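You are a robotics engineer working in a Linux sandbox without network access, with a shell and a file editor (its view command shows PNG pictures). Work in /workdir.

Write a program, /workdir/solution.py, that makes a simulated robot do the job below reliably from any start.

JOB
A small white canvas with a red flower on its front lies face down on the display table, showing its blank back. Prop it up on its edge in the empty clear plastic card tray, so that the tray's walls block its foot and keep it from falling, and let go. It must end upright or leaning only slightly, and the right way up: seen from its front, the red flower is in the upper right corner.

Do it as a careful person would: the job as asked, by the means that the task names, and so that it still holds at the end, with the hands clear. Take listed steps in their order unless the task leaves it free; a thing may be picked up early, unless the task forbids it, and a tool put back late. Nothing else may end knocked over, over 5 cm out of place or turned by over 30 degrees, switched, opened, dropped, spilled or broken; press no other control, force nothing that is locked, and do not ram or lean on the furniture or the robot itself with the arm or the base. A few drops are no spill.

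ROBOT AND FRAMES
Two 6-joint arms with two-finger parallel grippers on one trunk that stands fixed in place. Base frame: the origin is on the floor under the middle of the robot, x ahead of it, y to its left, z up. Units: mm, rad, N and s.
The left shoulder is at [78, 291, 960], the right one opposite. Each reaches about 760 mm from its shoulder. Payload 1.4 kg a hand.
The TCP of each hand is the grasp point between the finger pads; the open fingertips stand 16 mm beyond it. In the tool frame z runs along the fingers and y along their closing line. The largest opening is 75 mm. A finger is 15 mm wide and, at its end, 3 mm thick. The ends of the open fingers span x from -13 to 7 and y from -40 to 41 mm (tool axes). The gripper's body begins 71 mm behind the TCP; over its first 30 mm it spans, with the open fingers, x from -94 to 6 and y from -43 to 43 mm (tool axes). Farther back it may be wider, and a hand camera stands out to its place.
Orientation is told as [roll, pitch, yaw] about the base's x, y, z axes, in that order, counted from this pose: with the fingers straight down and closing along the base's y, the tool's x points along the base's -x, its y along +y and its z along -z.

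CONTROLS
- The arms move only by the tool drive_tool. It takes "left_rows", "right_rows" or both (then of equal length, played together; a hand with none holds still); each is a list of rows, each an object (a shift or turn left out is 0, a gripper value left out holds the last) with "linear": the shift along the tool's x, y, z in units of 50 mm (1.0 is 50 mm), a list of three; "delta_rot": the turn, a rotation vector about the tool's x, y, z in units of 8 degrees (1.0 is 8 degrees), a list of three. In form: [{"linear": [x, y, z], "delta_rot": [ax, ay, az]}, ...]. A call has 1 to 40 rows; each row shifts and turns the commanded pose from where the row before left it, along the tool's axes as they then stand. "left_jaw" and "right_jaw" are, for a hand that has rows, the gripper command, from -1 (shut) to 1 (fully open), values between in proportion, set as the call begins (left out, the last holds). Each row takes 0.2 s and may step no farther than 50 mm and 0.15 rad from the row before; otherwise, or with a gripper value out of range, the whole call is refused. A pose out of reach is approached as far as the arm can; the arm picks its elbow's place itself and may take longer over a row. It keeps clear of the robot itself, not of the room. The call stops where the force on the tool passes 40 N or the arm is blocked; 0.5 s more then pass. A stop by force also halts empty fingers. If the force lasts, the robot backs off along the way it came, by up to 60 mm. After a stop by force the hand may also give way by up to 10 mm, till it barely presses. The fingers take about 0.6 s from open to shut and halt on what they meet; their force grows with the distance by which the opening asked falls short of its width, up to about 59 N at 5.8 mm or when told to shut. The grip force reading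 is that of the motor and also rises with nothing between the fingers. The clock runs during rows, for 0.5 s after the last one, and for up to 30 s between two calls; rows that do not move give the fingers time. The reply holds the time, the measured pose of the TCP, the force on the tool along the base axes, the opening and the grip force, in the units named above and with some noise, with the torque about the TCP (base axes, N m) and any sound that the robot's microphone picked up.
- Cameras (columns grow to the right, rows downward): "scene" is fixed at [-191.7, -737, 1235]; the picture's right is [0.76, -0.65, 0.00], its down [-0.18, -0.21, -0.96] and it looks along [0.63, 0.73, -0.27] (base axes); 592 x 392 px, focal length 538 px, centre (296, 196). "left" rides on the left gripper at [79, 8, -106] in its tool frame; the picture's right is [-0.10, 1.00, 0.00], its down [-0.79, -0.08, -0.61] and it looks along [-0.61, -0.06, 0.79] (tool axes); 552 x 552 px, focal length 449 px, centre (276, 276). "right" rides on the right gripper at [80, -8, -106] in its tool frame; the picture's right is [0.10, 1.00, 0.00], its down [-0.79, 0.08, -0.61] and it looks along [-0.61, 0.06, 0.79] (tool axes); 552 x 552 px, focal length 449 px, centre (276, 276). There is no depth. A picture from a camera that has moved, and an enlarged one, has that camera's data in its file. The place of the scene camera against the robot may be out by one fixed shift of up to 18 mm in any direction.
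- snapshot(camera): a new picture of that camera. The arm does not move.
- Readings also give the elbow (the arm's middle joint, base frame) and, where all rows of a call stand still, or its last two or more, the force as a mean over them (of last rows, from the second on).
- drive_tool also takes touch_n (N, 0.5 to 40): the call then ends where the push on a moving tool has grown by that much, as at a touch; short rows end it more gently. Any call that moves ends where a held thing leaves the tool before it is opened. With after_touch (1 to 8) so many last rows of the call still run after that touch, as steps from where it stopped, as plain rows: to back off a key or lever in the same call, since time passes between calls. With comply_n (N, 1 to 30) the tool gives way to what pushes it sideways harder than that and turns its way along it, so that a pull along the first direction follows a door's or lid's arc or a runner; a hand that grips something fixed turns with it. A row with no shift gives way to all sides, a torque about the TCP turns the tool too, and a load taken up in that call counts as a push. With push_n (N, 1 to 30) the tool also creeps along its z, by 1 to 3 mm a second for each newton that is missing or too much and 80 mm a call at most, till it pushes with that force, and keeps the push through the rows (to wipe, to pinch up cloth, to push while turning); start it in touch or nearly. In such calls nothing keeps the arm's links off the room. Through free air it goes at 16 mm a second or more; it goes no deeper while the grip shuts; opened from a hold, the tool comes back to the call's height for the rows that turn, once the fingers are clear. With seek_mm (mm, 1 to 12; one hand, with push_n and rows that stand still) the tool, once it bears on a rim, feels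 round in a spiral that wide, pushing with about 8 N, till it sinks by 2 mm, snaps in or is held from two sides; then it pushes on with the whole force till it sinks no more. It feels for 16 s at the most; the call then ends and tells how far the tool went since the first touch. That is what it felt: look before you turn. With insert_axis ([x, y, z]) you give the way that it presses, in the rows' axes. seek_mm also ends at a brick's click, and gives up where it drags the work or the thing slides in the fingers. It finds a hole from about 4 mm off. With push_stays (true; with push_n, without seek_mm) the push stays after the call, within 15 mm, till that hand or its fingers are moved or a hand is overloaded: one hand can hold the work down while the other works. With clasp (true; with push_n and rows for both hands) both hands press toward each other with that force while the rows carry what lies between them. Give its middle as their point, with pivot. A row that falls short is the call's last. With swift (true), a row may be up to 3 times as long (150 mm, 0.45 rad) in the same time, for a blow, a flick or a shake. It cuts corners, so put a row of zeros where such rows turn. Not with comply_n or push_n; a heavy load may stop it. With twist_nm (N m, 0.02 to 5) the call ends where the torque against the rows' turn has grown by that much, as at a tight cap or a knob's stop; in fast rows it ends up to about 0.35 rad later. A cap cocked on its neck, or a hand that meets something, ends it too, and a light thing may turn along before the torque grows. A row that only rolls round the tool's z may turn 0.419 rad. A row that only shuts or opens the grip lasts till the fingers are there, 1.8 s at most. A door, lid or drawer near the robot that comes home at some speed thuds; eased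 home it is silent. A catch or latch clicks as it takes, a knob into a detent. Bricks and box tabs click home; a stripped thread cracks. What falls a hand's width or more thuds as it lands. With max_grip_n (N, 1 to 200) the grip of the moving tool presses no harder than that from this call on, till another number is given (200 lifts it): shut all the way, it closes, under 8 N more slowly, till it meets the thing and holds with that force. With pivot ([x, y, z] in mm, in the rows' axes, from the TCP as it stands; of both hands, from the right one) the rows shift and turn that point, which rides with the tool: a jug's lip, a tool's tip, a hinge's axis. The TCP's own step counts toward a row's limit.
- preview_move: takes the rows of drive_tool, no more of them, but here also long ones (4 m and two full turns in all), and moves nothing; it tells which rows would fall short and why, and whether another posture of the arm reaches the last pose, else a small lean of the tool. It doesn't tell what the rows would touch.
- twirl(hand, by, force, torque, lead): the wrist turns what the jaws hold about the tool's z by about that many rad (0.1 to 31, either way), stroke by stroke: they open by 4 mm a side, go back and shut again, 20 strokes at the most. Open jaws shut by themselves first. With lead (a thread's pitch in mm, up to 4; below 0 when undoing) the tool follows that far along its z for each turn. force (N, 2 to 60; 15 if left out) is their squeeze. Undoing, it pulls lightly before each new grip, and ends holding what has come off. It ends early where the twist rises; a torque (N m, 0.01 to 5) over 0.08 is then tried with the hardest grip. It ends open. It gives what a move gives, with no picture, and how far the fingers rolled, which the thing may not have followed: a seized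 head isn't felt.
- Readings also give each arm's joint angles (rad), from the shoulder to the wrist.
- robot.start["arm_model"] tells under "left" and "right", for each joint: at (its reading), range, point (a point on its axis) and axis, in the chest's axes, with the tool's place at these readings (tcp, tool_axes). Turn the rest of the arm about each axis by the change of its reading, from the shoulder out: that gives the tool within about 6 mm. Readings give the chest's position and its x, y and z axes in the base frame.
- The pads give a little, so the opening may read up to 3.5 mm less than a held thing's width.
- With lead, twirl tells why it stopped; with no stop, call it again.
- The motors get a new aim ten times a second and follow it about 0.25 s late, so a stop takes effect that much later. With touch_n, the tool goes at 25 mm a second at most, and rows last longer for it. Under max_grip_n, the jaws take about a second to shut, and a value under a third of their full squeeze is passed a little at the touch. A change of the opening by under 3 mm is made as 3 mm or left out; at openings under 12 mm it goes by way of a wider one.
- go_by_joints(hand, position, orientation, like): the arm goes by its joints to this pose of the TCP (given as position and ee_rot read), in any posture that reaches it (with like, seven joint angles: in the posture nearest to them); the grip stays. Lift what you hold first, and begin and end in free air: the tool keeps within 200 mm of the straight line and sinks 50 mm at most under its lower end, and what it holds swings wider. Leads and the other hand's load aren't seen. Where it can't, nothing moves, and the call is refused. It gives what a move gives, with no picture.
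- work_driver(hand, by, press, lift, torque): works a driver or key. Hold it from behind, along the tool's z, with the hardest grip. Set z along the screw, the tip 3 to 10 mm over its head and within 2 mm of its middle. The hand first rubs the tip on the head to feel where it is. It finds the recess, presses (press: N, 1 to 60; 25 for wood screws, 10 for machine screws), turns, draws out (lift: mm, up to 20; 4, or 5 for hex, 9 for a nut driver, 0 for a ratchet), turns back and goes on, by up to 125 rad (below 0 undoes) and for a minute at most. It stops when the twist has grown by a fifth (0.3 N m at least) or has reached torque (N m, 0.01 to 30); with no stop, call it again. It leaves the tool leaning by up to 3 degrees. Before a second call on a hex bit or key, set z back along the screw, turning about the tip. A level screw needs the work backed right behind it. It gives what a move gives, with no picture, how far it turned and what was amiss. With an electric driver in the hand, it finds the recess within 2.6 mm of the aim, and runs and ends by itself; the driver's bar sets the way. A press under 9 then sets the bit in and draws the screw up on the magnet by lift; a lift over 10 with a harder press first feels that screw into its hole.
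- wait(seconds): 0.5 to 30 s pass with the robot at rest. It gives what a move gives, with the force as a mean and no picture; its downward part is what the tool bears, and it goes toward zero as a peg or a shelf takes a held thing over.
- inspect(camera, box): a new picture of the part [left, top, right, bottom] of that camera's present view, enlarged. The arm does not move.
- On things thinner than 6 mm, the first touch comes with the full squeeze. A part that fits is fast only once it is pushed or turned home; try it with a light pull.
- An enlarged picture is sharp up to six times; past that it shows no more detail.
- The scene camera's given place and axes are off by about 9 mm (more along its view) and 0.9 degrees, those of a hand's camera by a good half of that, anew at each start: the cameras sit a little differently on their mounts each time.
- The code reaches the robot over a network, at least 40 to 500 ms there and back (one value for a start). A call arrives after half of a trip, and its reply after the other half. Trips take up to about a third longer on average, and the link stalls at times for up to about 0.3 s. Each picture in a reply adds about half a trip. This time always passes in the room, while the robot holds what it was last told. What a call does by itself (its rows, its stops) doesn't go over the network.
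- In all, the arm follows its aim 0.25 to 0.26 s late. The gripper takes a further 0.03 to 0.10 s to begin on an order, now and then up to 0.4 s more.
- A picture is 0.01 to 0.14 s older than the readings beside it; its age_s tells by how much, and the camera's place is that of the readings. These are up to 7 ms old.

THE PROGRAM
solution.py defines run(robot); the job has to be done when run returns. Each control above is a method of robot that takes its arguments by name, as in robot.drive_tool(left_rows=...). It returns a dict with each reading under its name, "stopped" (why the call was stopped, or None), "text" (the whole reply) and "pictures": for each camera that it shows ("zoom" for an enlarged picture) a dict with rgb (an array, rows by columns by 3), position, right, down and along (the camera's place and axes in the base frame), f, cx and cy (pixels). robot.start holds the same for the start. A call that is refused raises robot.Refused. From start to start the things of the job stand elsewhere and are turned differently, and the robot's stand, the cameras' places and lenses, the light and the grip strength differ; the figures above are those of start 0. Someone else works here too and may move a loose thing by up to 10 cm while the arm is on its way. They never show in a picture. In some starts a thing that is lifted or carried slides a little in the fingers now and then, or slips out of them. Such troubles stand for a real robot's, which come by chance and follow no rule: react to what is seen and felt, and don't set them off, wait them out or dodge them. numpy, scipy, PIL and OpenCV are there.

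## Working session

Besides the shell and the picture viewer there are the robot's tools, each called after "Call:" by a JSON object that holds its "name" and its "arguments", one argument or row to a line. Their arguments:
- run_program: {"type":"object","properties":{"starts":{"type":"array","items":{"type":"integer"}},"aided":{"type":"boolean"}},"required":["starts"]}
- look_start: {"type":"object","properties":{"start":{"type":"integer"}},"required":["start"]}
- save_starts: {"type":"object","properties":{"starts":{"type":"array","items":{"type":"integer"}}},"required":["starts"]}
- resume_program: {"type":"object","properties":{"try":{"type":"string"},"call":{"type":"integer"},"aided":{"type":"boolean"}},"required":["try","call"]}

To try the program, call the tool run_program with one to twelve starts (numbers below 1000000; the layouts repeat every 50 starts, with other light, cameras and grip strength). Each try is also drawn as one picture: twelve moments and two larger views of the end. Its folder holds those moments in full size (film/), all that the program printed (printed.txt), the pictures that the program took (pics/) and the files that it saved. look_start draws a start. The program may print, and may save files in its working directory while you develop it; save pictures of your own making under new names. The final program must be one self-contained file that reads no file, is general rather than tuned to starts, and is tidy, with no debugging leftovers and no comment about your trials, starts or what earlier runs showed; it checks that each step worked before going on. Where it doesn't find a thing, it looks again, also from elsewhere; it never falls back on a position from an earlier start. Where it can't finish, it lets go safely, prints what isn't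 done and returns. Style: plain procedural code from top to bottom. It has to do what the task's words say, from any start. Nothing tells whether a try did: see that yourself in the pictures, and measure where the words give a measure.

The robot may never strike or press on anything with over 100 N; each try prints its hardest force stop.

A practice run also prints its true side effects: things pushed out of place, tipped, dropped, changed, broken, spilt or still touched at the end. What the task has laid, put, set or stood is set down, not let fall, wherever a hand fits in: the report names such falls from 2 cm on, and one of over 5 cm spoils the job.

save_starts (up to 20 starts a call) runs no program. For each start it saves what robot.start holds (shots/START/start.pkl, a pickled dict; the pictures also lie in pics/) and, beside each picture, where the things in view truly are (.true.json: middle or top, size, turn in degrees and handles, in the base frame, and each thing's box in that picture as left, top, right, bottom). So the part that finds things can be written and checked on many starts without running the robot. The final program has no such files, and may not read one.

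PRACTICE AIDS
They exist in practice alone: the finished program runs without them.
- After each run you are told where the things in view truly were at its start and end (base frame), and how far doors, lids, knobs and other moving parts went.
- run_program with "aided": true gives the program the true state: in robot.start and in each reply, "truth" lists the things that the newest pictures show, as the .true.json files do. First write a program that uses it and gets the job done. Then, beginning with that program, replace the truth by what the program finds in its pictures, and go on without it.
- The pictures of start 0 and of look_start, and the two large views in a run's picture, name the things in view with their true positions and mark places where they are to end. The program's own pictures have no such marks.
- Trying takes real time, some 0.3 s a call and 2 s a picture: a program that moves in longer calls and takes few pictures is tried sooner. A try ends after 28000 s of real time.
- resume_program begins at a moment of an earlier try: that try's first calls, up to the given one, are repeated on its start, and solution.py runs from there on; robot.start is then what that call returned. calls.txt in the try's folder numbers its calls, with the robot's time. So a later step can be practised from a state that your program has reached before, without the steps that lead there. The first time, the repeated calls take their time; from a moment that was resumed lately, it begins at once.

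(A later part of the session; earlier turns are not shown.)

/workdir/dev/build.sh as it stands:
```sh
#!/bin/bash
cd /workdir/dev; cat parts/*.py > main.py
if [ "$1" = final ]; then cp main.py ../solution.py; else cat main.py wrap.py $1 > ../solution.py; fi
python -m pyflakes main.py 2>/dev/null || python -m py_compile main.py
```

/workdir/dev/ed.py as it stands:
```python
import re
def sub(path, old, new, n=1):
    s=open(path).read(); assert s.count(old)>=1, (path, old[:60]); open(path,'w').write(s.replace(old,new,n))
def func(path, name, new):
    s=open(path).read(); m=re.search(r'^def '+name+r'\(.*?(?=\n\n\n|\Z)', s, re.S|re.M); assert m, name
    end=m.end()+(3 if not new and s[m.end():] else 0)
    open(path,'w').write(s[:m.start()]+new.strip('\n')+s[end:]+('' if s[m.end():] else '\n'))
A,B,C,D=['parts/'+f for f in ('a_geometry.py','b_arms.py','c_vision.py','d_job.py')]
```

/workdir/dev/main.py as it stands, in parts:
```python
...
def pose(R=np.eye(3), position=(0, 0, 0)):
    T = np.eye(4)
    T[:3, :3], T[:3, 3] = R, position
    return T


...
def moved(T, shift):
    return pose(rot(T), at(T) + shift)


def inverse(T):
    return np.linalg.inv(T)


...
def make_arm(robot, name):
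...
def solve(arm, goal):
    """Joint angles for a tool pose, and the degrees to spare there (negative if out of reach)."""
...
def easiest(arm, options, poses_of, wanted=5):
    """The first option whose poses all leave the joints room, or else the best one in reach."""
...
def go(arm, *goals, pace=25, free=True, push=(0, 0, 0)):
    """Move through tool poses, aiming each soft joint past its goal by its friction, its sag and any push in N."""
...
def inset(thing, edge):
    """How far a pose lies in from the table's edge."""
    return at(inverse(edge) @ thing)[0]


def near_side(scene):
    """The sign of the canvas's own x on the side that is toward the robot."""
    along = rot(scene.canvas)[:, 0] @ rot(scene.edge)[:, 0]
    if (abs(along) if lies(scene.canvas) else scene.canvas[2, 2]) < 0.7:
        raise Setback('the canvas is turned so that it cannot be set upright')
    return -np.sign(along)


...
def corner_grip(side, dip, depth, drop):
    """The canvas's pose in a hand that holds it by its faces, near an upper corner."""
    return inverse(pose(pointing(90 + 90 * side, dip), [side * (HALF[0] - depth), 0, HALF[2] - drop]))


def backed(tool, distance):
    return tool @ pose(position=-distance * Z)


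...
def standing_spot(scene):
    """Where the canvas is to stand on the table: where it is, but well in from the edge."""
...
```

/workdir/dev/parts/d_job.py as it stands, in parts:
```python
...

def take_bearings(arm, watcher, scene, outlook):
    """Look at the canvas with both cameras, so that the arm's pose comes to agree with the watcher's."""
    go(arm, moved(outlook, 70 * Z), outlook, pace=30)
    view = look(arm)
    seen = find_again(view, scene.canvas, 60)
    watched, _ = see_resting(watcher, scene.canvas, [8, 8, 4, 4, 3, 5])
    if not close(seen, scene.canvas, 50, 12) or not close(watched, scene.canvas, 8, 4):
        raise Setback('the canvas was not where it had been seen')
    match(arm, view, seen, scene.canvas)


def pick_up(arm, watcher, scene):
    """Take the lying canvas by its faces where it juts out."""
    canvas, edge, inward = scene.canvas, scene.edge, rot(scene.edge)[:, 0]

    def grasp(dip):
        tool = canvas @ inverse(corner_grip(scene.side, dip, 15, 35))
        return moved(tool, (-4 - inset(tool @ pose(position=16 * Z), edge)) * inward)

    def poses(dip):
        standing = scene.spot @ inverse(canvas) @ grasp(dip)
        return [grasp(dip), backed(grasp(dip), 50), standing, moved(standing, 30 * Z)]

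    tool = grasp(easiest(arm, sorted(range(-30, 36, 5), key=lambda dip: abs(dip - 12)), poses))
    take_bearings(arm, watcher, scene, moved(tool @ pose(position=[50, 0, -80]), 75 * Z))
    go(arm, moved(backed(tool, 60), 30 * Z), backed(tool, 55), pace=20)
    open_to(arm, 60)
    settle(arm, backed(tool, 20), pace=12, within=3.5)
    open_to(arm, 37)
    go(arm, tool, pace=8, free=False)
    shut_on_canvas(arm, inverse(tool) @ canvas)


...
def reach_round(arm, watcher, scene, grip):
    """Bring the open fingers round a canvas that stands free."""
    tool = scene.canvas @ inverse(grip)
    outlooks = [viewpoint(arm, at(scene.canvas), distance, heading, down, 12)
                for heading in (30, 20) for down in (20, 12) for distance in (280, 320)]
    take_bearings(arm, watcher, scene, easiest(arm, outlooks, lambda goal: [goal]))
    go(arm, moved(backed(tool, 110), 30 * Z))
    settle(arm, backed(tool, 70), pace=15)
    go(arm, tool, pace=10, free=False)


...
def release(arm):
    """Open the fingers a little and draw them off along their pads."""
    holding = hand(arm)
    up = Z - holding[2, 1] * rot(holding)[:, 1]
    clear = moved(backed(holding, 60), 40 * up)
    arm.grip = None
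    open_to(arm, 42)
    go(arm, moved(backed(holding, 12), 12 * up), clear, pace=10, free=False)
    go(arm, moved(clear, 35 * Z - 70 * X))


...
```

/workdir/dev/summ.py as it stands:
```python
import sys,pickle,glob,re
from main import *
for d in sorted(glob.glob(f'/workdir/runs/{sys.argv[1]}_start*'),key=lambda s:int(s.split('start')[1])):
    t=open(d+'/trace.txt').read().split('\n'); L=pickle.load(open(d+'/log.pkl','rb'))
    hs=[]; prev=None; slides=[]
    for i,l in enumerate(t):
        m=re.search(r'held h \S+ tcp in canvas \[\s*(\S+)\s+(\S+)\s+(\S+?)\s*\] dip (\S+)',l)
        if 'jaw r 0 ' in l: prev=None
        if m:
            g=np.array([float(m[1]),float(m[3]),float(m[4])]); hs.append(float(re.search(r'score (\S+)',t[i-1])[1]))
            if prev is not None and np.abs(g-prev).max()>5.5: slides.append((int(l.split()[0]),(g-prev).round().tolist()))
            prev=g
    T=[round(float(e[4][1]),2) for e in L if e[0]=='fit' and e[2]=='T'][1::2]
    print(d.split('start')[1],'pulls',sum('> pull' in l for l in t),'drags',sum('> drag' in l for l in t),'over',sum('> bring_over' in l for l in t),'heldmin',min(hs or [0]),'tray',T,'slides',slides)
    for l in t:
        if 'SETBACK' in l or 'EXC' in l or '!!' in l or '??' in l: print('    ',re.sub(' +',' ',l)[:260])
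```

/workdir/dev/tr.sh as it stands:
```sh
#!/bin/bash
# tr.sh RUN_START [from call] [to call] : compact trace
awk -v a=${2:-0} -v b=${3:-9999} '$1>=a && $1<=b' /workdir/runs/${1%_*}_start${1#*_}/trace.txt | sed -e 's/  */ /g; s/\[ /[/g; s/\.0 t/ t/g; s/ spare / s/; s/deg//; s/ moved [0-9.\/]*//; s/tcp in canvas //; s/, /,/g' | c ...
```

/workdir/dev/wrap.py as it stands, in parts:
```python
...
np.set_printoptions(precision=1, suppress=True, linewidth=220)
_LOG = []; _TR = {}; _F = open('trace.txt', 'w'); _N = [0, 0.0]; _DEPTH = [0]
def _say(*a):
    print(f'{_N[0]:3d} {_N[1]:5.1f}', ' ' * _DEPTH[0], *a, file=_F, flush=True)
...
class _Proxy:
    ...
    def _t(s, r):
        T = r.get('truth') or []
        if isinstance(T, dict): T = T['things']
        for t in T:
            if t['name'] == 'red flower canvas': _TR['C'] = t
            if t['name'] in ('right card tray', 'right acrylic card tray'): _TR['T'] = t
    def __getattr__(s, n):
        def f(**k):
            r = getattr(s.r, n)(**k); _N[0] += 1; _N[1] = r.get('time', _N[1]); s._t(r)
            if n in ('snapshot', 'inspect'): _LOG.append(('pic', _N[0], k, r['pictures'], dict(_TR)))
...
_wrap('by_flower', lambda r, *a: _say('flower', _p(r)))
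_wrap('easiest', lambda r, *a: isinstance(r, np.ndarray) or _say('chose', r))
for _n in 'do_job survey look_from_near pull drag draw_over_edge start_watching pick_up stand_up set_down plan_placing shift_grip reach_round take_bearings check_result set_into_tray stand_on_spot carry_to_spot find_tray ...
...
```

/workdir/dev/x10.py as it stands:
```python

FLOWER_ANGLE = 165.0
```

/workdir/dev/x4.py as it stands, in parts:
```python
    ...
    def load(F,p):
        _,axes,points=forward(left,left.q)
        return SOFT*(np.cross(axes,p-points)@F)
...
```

```bash
cd /workdir/runs; ls 047_start203 047_start203/pics | head -20; cd ../dev; ./tr.sh 047_203 4 29 | grep -v "FIT\|>" | cut -c1-150; ./tr.sh 047_203 45 80 | grep -v "FIT\|> " | cut -c1-150; grep -h -A1 "> take_bearings" ../runs/0[34]*/trace.txt | grep "go r" | awk '{for(i=1;i<=NF;i++) if($i=="spare") print $(i+1)}' | sort -n | uniq -c | head
```

```text
047_start203:
calls.txt
film
film.png
log.pkl
pics
printed.txt
solution.py
trace.txt

047_start203/pics:
000_left.json
000_left.png
000_right.json
000_right.png
000_scene.json
000_scene.png
004_right.json
004_right.png
005_zoom.json
 4 5.5 flower None
 5 14.3 go r [380. -350. 1000.] err [-1.8 -1.4 -0.5] 0.2 s28 w74.9 C=[592,-19,752] y180 t90
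 6 20.0 go l [486. 14.1 845.2] err [0.4 -0.4 -2.4] 0.4 s24 w74.9 C=[592,-19,752] y180 t90
 7 20.0 level [595.6 -13.7 752.5 hx0.7 upy- t0.0] tilt [-0.8 -2. -0. ] offset [0. 0. 4.6]
 7 20.0 EDGE [552.5 -15.3 740.0 hx1.0 upz+ t0.0] inset 43.1
 7 20.0 chose (12,np.float64(35.0),0)
 9 29.5 go l [613.9 -1.4 826.9] err [-1.1 1.6 0.6] 0.3 s15 w0.0 C=[592,-19,752] y180 t90
 10 31.2 go l [663.9 -0.6 801.9] err [2.6 -1.5 5.3] 0.7 s3 w0.0 C=[592,-19,752] y180 t90
 11 32.7 go l [663.9 -0.6 801.9] err [-2.3 2.9 -8.6] 0.8 s3 w0.0 C=[592,-19,752] y180 t90
 12 34.0 go l [663.9 -0.6 801.9] err [-2.3 0.2 -2.2] 0.5 s3 w0.0 C=[592,-19,752] y180 t90
 13 35.3 go l [663.9 -0.6 801.9] err [0. 2.2 0.9] 0.3 s3 w0.0 C=[592,-19,752] y180 t90
 14 37.1 go l [663.9 -0.6 766.9] err [0.7 -1. 4.2] 0.6 s3 w0.0 C=[592,-19,752] y180 t90
 15 39.8 go l [630.8 -1.1 766.9] err [5.3 -0.5 8.5] 2.0 s12 w0.0 C=[584,-19,752] y-179 t90
 16 42.5 go l [630.8 -1.1 826.9] err [1. 1.2 -0.6] 0.3 s12 w0.0 C=[583,-19,752] y-179 t90
 18 47.1 go l [465.5 14.9 845.2] err [1.4 -0.3 1.1] 0.4 s25 w74.6 C=[583,-19,752] y-179 t90
 19 47.1 level [587.7 -13.2 752.5 hx2.1 upy- t0.0] tilt [-0.9 -1.9 0. ] offset [0. 0. 3.5]
 19 47.1 EDGE [553.5 -13.8 740.0 hx1.0 upz+ t0.0] inset 34.3
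 19 47.1 chose (12,np.float64(35.0),0)
 21 56.9 go l [605.8 -0.9 826.9] err [-0.3 -0.3 -0.8] 0.3 s16 w0.0 C=[583,-19,752] y-179 t90
 22 58.6 go l [655.8 0. 801.9] err [-1.8 0.3 2.5] 0.3 s6 w0.0 C=[583,-19,752] y-179 t90
 23 59.9 go l [655.8 0. 801.9] err [-0.1 0.9 2.3] 0.3 s6 w0.0 C=[583,-19,752] y-179 t90
 24 61.8 go l [655.8 0. 766.9] err [2.5 -2.1 5.5] 0.6 s7 w0.0 C=[583,-19,752] y-179 t90
 25 64.4 go l [622.5 -0.6 766.9] err [5.8 -1.7 5.4] 1.3 s14 w0.0 C=[573,-21,752] y-176 t90
 26 67.1 go l [622.5 -0.6 826.9] err [1.7 0.6 -1.7] 0.2 s14 w0.0 C=[573,-21,752] y-176 t90
 28 71.7 go l [466.5 15.6 845.2] err [3.4 -2.8 0.6] 0.3 s25 w74.9 C=[573,-21,752] y-176 t90
 29 71.7 level [576.9 -14.8 752.5 hx4.6 upy- t0.0] tilt [-0.9 -2. 0. ] offset [0. 0. 3.5]
 29 71.7 EDGE [553.5 -15.2 740.0 hx1.0 upz+ t0.0] inset 23.4
 45 109.3 held h 21.9 [-37.6 0. 31.2] dip 9.7 corr [-0.7 -0. 0.9] [11.7 0.1 -1.9]
 45 109.3 flower [598.9 -10.7 824.4 hx-176.4 upz- t1.6]
 46 117.8 go r [542.4 9.9 768. ] err [-2.1 1.1 2.8] 0.9 s15 w24.4 C=[580,-19,769] y-176 t88
 47 119.4 go r [539.7 9.3 753.9] err [1.1 -0.4 4.2] 1.5 s14 w24.4 C=[579,-20,756] y-176 t89
 49 124.0 go r [481.9 15.9 757.2] err [-0.6 -0.8 -3.4] 0.4 s5 w42.4 C=[577,-20,752] y-174 t90
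 50 125.7 SETBACK the right arm fell short ['do_job','stand_up','release','go','drive'] C=[577,-20,752] y-174 t90 T=[611,-166,785] y-167 t0
 54 135.2 go r [380. -350. 1000.] err [-1.6 -2. 6.6] 1.0 s28 w74.9 C=[577,-20,752] y-174 t90
 56 139.6 go l [380. 350. 1000.] err [1.2 -0.4 3. ] 0.4 s28 w74.9 C=[577,-20,752] y-174 t90
 57 140.9 go l [380. 350. 1000.] err [0.3 0.1 2.1] 0.6 s28 w74.9 C=[577,-20,752] y-174 t90
 58 143.6 go r [483.1 -141.3 1001.4] err [-2.6 -1.9 3. ] 0.4 s9 w74.9 C=[577,-20,752] y-174 t90
 59 143.6 level [578.1 -17.3 752.5 hx7.4 upy- t0.0] tilt [0.2 -0.2 -0. ] offset [0. 0. -0.7]
 59 143.6 EDGE [551.5 -17.6 740.0 hx1.5 upz+ t0.0] inset 26.6
 60 143.6 flower None
 61 151.8 go r [380. -350. 1000.] err [-3.2 -0.8 3.2] 0.7 s28 w74.9 C=[577,-20,752] y-174 t90
 62 157.5 go l [471.1 11.8 845.2] err [-1.4 1.8 -0.2] 0.2 s26 w74.9 C=[577,-20,752] y-174 t90
 63 157.5 level [580.5 -13.9 752.5 hx-173.3 upy- t0.0] tilt [-1. -2.1 0. ] offset [0. 0. 4.5]
 63 157.5 EDGE [553.4 -14.6 740.0 hx1.0 upz+ t0.0] inset 27.0
 63 157.5 chose (12,np.float64(35.0),0)
 65 167.4 go l [597.8 -1.6 826.9] err [-1.9 1.1 -0. ] 0.3 s17 w0.0 C=[577,-20,752] y-174 t90
 66 169.1 go l [647.8 -0.7 801.9] err [0.7 0.5 1.2] 0.4 s8 w0.0 C=[577,-20,752] y-174 t90
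 67 171.0 go l [647.8 -0.7 766.9] err [0.1 -1.7 -0.3] 0.2 s9 w0.0 C=[577,-20,752] y-174 t90
 68 172.8 go l [630.8 -1. 766.9] err [2.7 -0.9 1.2] 0.8 s12 w0.0 C=[571,-20,752] y-173 t90
 69 175.5 go l [630.8 -1. 826.9] err [-0.4 0.3 -7.4] 0.4 s12 w0.0 C=[571,-20,752] y-173 t90
 71 180.1 go l [466.4 15. 845.2] err [-0.6 -0.7 0.3] 0.2 s25 w74.6 C=[571,-20,752] y-173 t90
 72 180.1 level [574.4 -14.6 752.5 hx-172.7 upy- t0.0] tilt [-0.8 -2. -0. ] offset [0. 0. 4.]
 72 180.1 EDGE [552.9 -15.0 740.0 hx0.5 upz+ t0.0] inset 21.5
 73 186.7 go l [498.5 252. 999. ] err [2.5 -0.8 1.6] 0.6 s15 w74.6 C=[571,-20,752] y-173 t90
 75 186.7 level [577.9 -19.1 752.5 hx-173.0 upy- t0.0] tilt [1.1 -3.3 -0. ] offset [0. -0. 6.8]
 76 186.7 chose (0,0,0,0)
 76 186.7 SETBACK the work is out of reach of the right arm ['do_job','pick_up','easiest'] C=[571,-20,752] y-173 t90 T=[611,-166,785] y-167 t0
 78 193.3 go r [380. -350. 1000.] err [-1.4 -1.1 -2.5] 0.6 s28 w74.9 C=[571,-20,752] y-173 t90
 80 197.7 go l [380. 350. 1000.] err [0. 1.2 0.5] 0.4 s28 w74.6 C=[571,-20,752] y-173 t90
      3 -1
      1 -0
      1 5
      2 7
      6 8
      1 9
      6 10
      6 11
      9 12
      2 13
```

```bash
cd /workdir/dev; cat > /tmp/e.py <<'E'
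import sys; sys.path.insert(0,'/workdir/dev')
from ed import *
sub('/workdir/dev/wrap.py',"""        for t in T:
""","""        for t in T:
            c = t.get('centre')
            if c is not None and t['name'] not in ('red flower canvas', 'wire flower') and 'tray' not in t['name']:
                o = _OTHERS.setdefault(t['name'], np.array(c))
                if 1.5 < np.abs(o - c).max() < 90: _say('MOVED', t['name'], np.array(c) - o); _OTHERS[t['name']] = np.array(c)
""")
sub('/workdir/dev/wrap.py',"_LOG = []; ","_OTHERS = {}; _LOG = []; ")
E
python /tmp/e.py; cat > k16.py <<'E'
import sys,pickle
from main import *
np.set_printoptions(precision=0,suppress=True,linewidth=200)
st=pickle.load(open('/workdir/shots/1/start.pkl','rb'))
R=make_arm(SimpleNamespace(start=st),'right')
print(np.degrees(R.limits))
for cx,cy in ((572,-19),(572,81),(622,-19),(622,81)):
  for top in (Y,-Y):
    canvas=pose(np.array([np.cross(-Z,top),-Z,top]).T,[cx,cy,752.5]); edge=pose(position=[cx-22,0,740])
    scene=SimpleNamespace(canvas=canvas,edge=edge); scene.side=near_side(scene); spot=standing_spot(scene)
    o=[]
    for dip in (-30,-20,-10,0,10,20,30):
        tool = canvas @ inverse(corner_grip(scene.side, dip, 15, 35)); tool=moved(tool, (-4 - inset(tool @ pose(position=16 * Z), edge)) * X)
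        standing = spot @ inverse(canvas) @ tool
        o.append([solve(R,g)[1] for g in (tool,backed(tool,50),standing,moved(tool @ pose(position=[50, 0, -80]), 75 * Z),moved(tool @ pose(position=[50, 0, -55]), 75 * Z),moved(tool @ pose(position=[30, 0, -70]), 75 * Z))])
        if dip==10: q=np.degrees(solve(R,tool)[0])
    print(cx,cy,top,q); print(np.array(o).T)
E
python k16.py
```

```text
[[-148.  -88.    2.  -88.    2. -118.]
 [ 173.  118.  175.   88.  178.  118.]]
572 -19 [0. 1. 0.] [ 50.  89.  73. -72. 150. -90.]
[[ -8.  -2.   3.   9.  16.  14.   6.]
 [-28. -18.  -7.   2.  11.  12.   2.]
 [-63. -35.  -9.  12.  27.  29.  27.]
 [-34. -28. -18.  -7.   2.  10.  -1.]
 [-22. -19. -11.  -3.   4.  12.   2.]
 [-28. -21. -11.  -1.   7.  10.   0.]]
572 -19 [-0. -1. -0.] [ 30.  80. 114. -88. 110.  90.]
[[  1.  -7. -15. -21. -25. -24. -19.]
 [ -2. -13. -26. -40. -51. -52. -43.]
 [-68. -38. -12.  10.  27.  28.  28.]
 [  2.   4.  -7. -20. -35. -48. -50.]
 [  5.   5.  -3. -14. -25. -34. -35.]
 [  4.   0. -11. -24. -37. -45. -43.]]
572 81 [0. 1. 0.] [ 57. 115.  25. -35. 157. -90.]
[[ 12.  17.  15.   9.  -4. -50. -69.]
 [  1.   6.  14.  15.   5. -43. -64.]
 [-21.  -9.   8.  23.  23.  20.  16.]
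 [ -7.  -1.   5.  12.  15.   4. -65.]
 [  1.   4.   8.  15.  18.   7. -38.]
 [ -1.   3.   9.  17.  15.   5. -66.]]
572 81 [-0. -1. -0.] [ 42.  82.  96. -88. 122.  90.]
[[  5.  12.   7.   2.  -1.  -2.  -1.]
 [ -0.   9.   1.  -8. -16. -21. -21.]
 [-26. -12.   6.  24.  24.  22.  18.]
 [-21.   6.  13.   5.  -4. -13. -20.]
 [ -1.   9.  15.   7.   1.  -5. -10.]
 [-10.   8.  10.   2.  -6. -14. -17.]]
622 -19 [0. 1. 0.] [ 46.  94.  58. -62. 146. -90.]
[[  4.   7.  12.  18.  13.   5. -18.]
 [-12.  -5.   2.   9.  18.  10. -37.]
 [-35. -17.   3.  20.  27.  25.  21.]
 [-15. -13.  -7.   1.   8.  15.   4.]
 [ -6.  -5.  -0.   4.  11.  18.   6.]
 [-11.  -8.  -1.   5.  13.  15.   5.]]
622 -19 [-0. -1. -0.] [ 27.  81. 101. -88. 107.  90.]
[[ 10.   4.  -0.  -5.  -6.  -5.  -1.]
 [  6.  -2. -12. -21. -27. -26. -19.]
 [-39. -19.   1.  18.  28.  26.  23.]
 [  7.  10.   2.  -8. -18. -25. -25.]
 [ 10.  12.   5.  -2. -10. -15. -15.]
 [  9.   7.  -0. -10. -18. -22. -20.]]
622 81 [0. 1. 0.] [ 53. 118.  25. -28. 153. -90.]
[[ 16.  13.   8.  -3. -51. -67. -85.]
 [  8.  14.  16.   9.  -4. -60. -86.]
 [-15.   6.  15.  17.  17.  14.   7.]
 [  3.   6.  11.  18.  19.   9. -29.]
 [  8.  11.  15.  21.  17.   9.  -9.]
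 [  6.  10.  15.  22.  15.   3. -59.]]
622 81 [-0. -1. -0.] [ 38.  85.  84. -79. 118.  90.]
[[10. 16. 15. 11.  9.  8.  9.]
 [ 4. 16.  8.  2. -2. -5. -4.]
 [ 1.  3. 15. 19. 18. 16. 10.]
 [ 1. 11. 19. 11.  4. -1. -5.]
 [ 3. 14. 21. 14.  8.  4.  2.]
 [ 2. 13. 16.  9.  3. -1. -3.]]
```

```bash
cd /workdir/dev; cat > /tmp/e.py <<'E'
import sys; sys.path.insert(0,'/workdir/dev')
from ed import *
sub(D,'''def take_bearings(arm, watcher, scene, outlook):
    """Look at the canvas with both cameras, so that the arm's pose comes to agree with the watcher's."""
    go(arm, moved(outlook, 70 * Z), outlook, pace=30)
''','''def take_bearings(arm, watcher, scene, outlooks):
    """Look at the canvas with both cameras, so that the arm's pose comes to agree with the watcher's."""
    ways = [(moved(outlook, 70 * Z), outlook) for outlook in outlooks]
    go(arm, *easiest(arm, ways, list, 3), pace=30)
''')
sub(D,'''    take_bearings(arm, watcher, scene, moved(tool @ pose(position=[50, 0, -80]), 75 * Z))
''','''    outlooks = [moved(tool @ pose(position=[50, 0, -back]), 75 * Z) for back in (80, 65, 50, 35)]
    take_bearings(arm, watcher, scene, outlooks)
''')
sub(D,"take_bearings(arm, watcher, scene, easiest(arm, outlooks, lambda goal: [goal]))","take_bearings(arm, watcher, scene, outlooks)")
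sub(D,'''    go(arm, moved(clear, 35 * Z - 70 * X))
''','''    go(arm, moved(clear, 35 * Z - 70 * X if up[2] > 0.5 else 100 * Z))
''')
sub('/workdir/dev/wrap.py',"isinstance(r, np.ndarray) or _say","isinstance(r, np.ndarray) or (isinstance(r, tuple) and isinstance(r[0], np.ndarray)) or _say")
E
python /tmp/e.py; ./build.sh x10.py
```

```text
(no output)
```

Call:
{"name": "run_program", "arguments": {
  "starts": [203,252],
  "aided": true
}}

```text
start 203: the program ran to its end; ended at 326 s after 132 calls; force stops 0; side effects: none; picture: runs/048_start203/film.png
truly, at the start (base frame, mm): red flower canvas middle [592.0, -19.0, 752.0], turned 180.0 degrees; right card tray top [611.0, -166.0, 742.0], turned -167.0 degrees; black loop flower middle [614.0, -413.0, 836.0], turned -89.0 degrees; contact card bundle middle [611.0, -289.0, 773.0], turned -104.0 degrees; right acrylic card tray middle [611.0, -166.0, 785.0], turned -167.0 degrees; picture sign middle [664.0, -302.0, 826.0], turned -104.0 degrees; business card stand middle [611.0, -289.0, 760.0], turned -104.0 degrees; small clear bottle middle [634.0, -438.0, 789.0], turned -90.0 degrees
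truly, at the end (base frame, mm): red flower canvas middle [567.0, -16.0, 752.0], turned -166.0 degrees; right card tray top [611.0, -166.0, 742.0], turned -167.0 degrees; black loop flower middle [614.0, -413.0, 836.0], turned -89.0 degrees; contact card bundle middle [611.0, -289.0, 773.0], turned -104.0 degrees; picture sign middle [664.0, -302.0, 826.0], turned -104.0 degrees; business card stand middle [611.0, -289.0, 760.0], turned -104.0 degrees; small clear bottle middle [634.0, -438.0, 789.0], turned -90.0 degrees; right acrylic card tray middle [611.0, -166.0, 785.0], turned -167.0 degrees; workshop flyer pad middle [692.0, 152.0, 886.0], turned -95.0 degrees; clipboard middle [695.0, 152.0, 888.0], turned -95.0 degrees; mixed rose bunch middle [773.0, -416.0, 955.0], turned -90.0 degrees; clipboard clip middle [739.0, 148.0, 1012.0], turned to -0.9 degrees (shut -3.0, open 25.0); wire easel middle [709.0, 151.0, 834.0], turned -95.0 degrees; gold-necked bottle middle [776.0, -436.0, 869.0], turned -90.0 degrees
truly, parts that move: clipboard clip turns from -3 (shut) to 25 (open) degrees: -1.1 at the start, -1.1 to -0.7 on the way, -0.9 at the end; card spinner carousel turns from 0 (shut) to 360 (open) degrees: 0 at the start, 0 to 0 on the way, 0 at the end
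Setback: the canvas came up the wrong way round.
Setback: the work is out of reach of the right arm.
Setback: the work is out of reach of the right arm.
Setback: the work is out of reach of the right arm.
Setback: the work is out of reach of the right arm.
Not done: the canvas does not stand upright in the tray.

start 252: the program ran to its end; ended at 279 s after 118 calls; force stops 0; side effects: none; picture: runs/048_start252/film.png
truly, at the start (base frame, mm): red flower canvas middle [643.0, 81.0, 752.0], turned 180.0 degrees; right card tray top [656.0, -46.0, 742.0], turned 158.0 degrees
truly, at the end (base frame, mm): red flower canvas middle [659.0, -39.0, 804.0], turned 159.0 degrees; right card tray top [654.0, -44.0, 742.0], turned 159.0 degrees; workshop flyer pad middle [743.0, 252.0, 887.0], turned -95.0 degrees; clipboard middle [746.0, 252.0, 889.0], turned -95.0 degrees; clipboard clip middle [788.0, 249.0, 1015.0], turned to -1.1 degrees (shut -3.0, open 25.0); wire easel middle [759.0, 251.0, 834.0], turned -95.0 degrees; black loop flower middle [664.0, -313.0, 836.0], turned -89.0 degrees; small clear bottle middle [684.0, -338.0, 789.0], turned -90.0 degrees; contact card bundle middle [661.0, -189.0, 773.0], turned -104.0 degrees; picture sign middle [714.0, -202.0, 826.0], turned -104.0 degrees; business card stand middle [661.0, -189.0, 760.0], turned -104.0 degrees; mixed rose bunch middle [823.0, -316.0, 955.0], turned -90.0 degrees; right acrylic card tray middle [654.0, -44.0, 785.0], turned 159.0 degrees
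truly, parts that move: clipboard clip turns from -3 (shut) to 25 (open) degrees: -1.1 at the start, -1.1 to -1.1 on the way, -1.1 at the end; card spinner carousel turns from 0 (shut) to 360 (open) degrees: 0 at the start, 0 to 0 on the way, 0 at the end
Setback: the canvas came up the wrong way round.
Done: the canvas stands upright in the tray.
```

```bash
cd /workdir/dev; grep -n -B6 -A3 MOVED ../runs/048_start203/trace.txt | cut -c1-190 | head -60; python - <<'E'
import glob
print(sorted(glob.glob('/workdir/runs/048_start203/film/*')))
E
```

```text
97- 56 140.9    go r [566.1 -16.1 859.1] err [-1.3  0.4 -4.4] 0.6deg spare 26 w24.4  C=[590, -12, 819] y-176.0 t6
98- 57 140.9    FIT C [593.7 -10.7 818.5 hx4.3 upz+ t5.8] score 1.80 moved 14.6/5.3 |  C=[590, -12, 819] y-176.0 t6 T=[611, -166, 785] y-167.0 t0
99- 57 140.9    FIT C [593.4 -10.2 818.7 hx4.4 upz+ t5.8] score 1.86 moved 14.7/5.3 |  C=[590, -12, 819] y-176.0 t6 T=[611, -166, 785] y-167.0 t0
100- 57 140.9    held h 12.2 tcp in canvas [-32.5  -0.   33.1] dip 5.0 corr [-0.8 -0.   1.7] [11.4 -0.4 -2. ]
101- 57 140.9    flower [593.7 -10.7 818.4 hx-175.7 upz- t5.8]
102- 58 150.0    go r [547.3  12.4 769.2] err [-1.4  4.1  5.1] 1.5deg spare 13 w24.4  C=[582, -14, 773] y-177.0 t87
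103: 59 151.7    MOVED workshop flyer pad [-3.  2.  2.]
104: 59 151.7    MOVED clipboard [-3.  2.  1.]
105: 59 151.7    MOVED clipboard clip [-4.  2.  1.]
106- 59 151.7    go r [544.7  11.9 754.2] err [1.8 1.6 5.2] 1.4deg spare 12 w24.4  C=[580, -15, 758] y-176.0 t88
107- 59 151.7    > release
108: 60 153.8     MOVED workshop flyer pad [ 2.  1. -2.]
109: 60 153.8     MOVED clipboard [ 2.  0. -1.]
110: 60 153.8     MOVED clipboard clip [ 5.  1. -3.]
111- 60 153.8     jaw r 42 -> 41.3  C=[575, -16, 756] y-171.0 t87
112: 61 156.7     MOVED workshop flyer pad [ 0. -3. -1.]
113: 61 156.7     MOVED clipboard [ 0. -2. -1.]
114: 61 156.7     MOVED clipboard clip [ 0. -4. -1.]
115- 61 156.7     go r [487.3  15.6 758.2] err [-0.2 -1.2 -6.3] 0.9deg spare 3 w41.6  C=[567, -16, 752] y-166.0 t90
116- 62 159.0     go r [487.3  15.6 858.2] err [ 0.2 -2.  -3.4] 0.6deg spare 10 w41.6  C=[567, -16, 752] y-166.0 t90
117- 62 159.0   SETBACK the canvas came up the wrong way round ['do_job', 'stand_up']  C=[567, -16, 752] y-166.0 t90 T=[611, -166, 785] y-167.0 t0
['/workdir/runs/048_start203/film/00_0s.png', '/workdir/runs/048_start203/film/01_22s.png', '/workdir/runs/048_start203/film/02_42s.png', '/workdir/runs/048_start203/film/03_62s.png', '/workdir/runs/048_start203/film/04_87s.png', '/workdir/runs/048_start203/film/05_108s.png', '/workdir/runs/048_start203/film/06_127s.png', '/workdir/runs/048_start203/film/07_159s.png', '/workdir/runs/048_start203/film/08_201s.png', '/workdir/runs/048_start203/film/09_239s.png', '/workdir/runs/048_start203/film/10_284s.png', '/workdir/runs/048_start203/film/11_326s.png']
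```

```bash
cd /workdir/dev; python summ.py 048 | cut -c1-200; grep -n "pull\|drag\|EDGE" ../runs/048_start203/trace.txt | head -24 | cut -c1-100; ./build.sh; cp -r parts parts_v6
```

```text
203 pulls 3 drags 0 over 0 heldmin 1.86 tray [1.35, 1.01, 1.3, 0.89, 1.18, 0.62, 0.87, 1.29, 0.93, 1.33, 0.9] slides []
      62 159.0 SETBACK the canvas came up the wrong way round ['do_job', 'stand_up'] C=[567, -16, 752] y-166.0 t90 T=[611, -166, 785] y-167.0 t0
      81 201.2 SETBACK the work is out of reach of the right arm ['do_job', 'pick_up', 'easiest'] C=[567, -16, 752] y-166.0 t90 T=[611, -166, 785] y-167.0 t0
      97 238.4 SETBACK the work is out of reach of the right arm ['do_job', 'pick_up', 'easiest'] C=[567, -16, 752] y-166.0 t90 T=[611, -166, 785] y-167.0 t0
     112 276.0 SETBACK the work is out of reach of the right arm ['do_job', 'pick_up', 'easiest'] C=[567, -16, 752] y-166.0 t90 T=[611, -166, 785] y-167.0 t0
     128 313.0 SETBACK the work is out of reach of the right arm ['do_job', 'pick_up', 'easiest'] C=[567, -16, 752] y-166.0 t90 T=[611, -166, 785] y-167.0 t0
252 pulls 2 drags 0 over 1 heldmin 1.86 tray [1.3, 1.31, 1.33, 1.19, 1.29, 0.85] slides []
      47 124.7 SETBACK the canvas came up the wrong way round ['do_job', 'stand_up'] C=[617, 76, 752] y-175.0 t90 T=[656, -46, 785] y158.0 t0
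7:  3   5.5    EDGE [550.3 -13.2 740.0 hx2.0 upz+ t0.0] inset 42.4
19:  7  21.5     EDGE [553.4 -14.9 740.0 hx0.5 upz+ t0.0] inset 43.0
21:  7  21.5    > pull
37: 19  49.0     EDGE [552.9 -14.6 740.0 hx1.0 upz+ t0.0] inset 35.7
39: 19  49.0    > pull
53: 29  74.1     EDGE [553.4 -14.3 740.0 hx1.0 upz+ t0.0] inset 27.1
55: 29  74.1    > pull
71: 41 101.2     EDGE [553.4 -14.3 740.0 hx1.0 upz+ t0.0] inset 21.5
134: 72 180.8    EDGE [550.8 -12.6 740.0 hx1.5 upz+ t0.0] inset 17.7
146: 76 194.2     EDGE [553.7 -9.3 740.0 hx0.5 upz+ t0.0] inset 18.1
173: 88 217.6    EDGE [551.6 -12.6 740.0 hx1.4 upz+ t0.0] inset 17.7
185: 92 231.2     EDGE [553.0 -10.6 740.0 hx0.4 upz+ t0.0] inset 17.9
212:104 254.8    EDGE [551.2 -12.3 740.0 hx1.4 upz+ t0.0] inset 17.5
224:108 268.8     EDGE [553.6 -9.6 740.0 hx0.4 upz+ t0.0] inset 17.9
250:119 292.0    EDGE [551.0 -13.0 740.0 hx1.3 upz+ t0.0] inset 17.7
262:123 305.9     EDGE [553.9 -9.3 740.0 hx0.8 upz+ t0.0] inset 17.7
```

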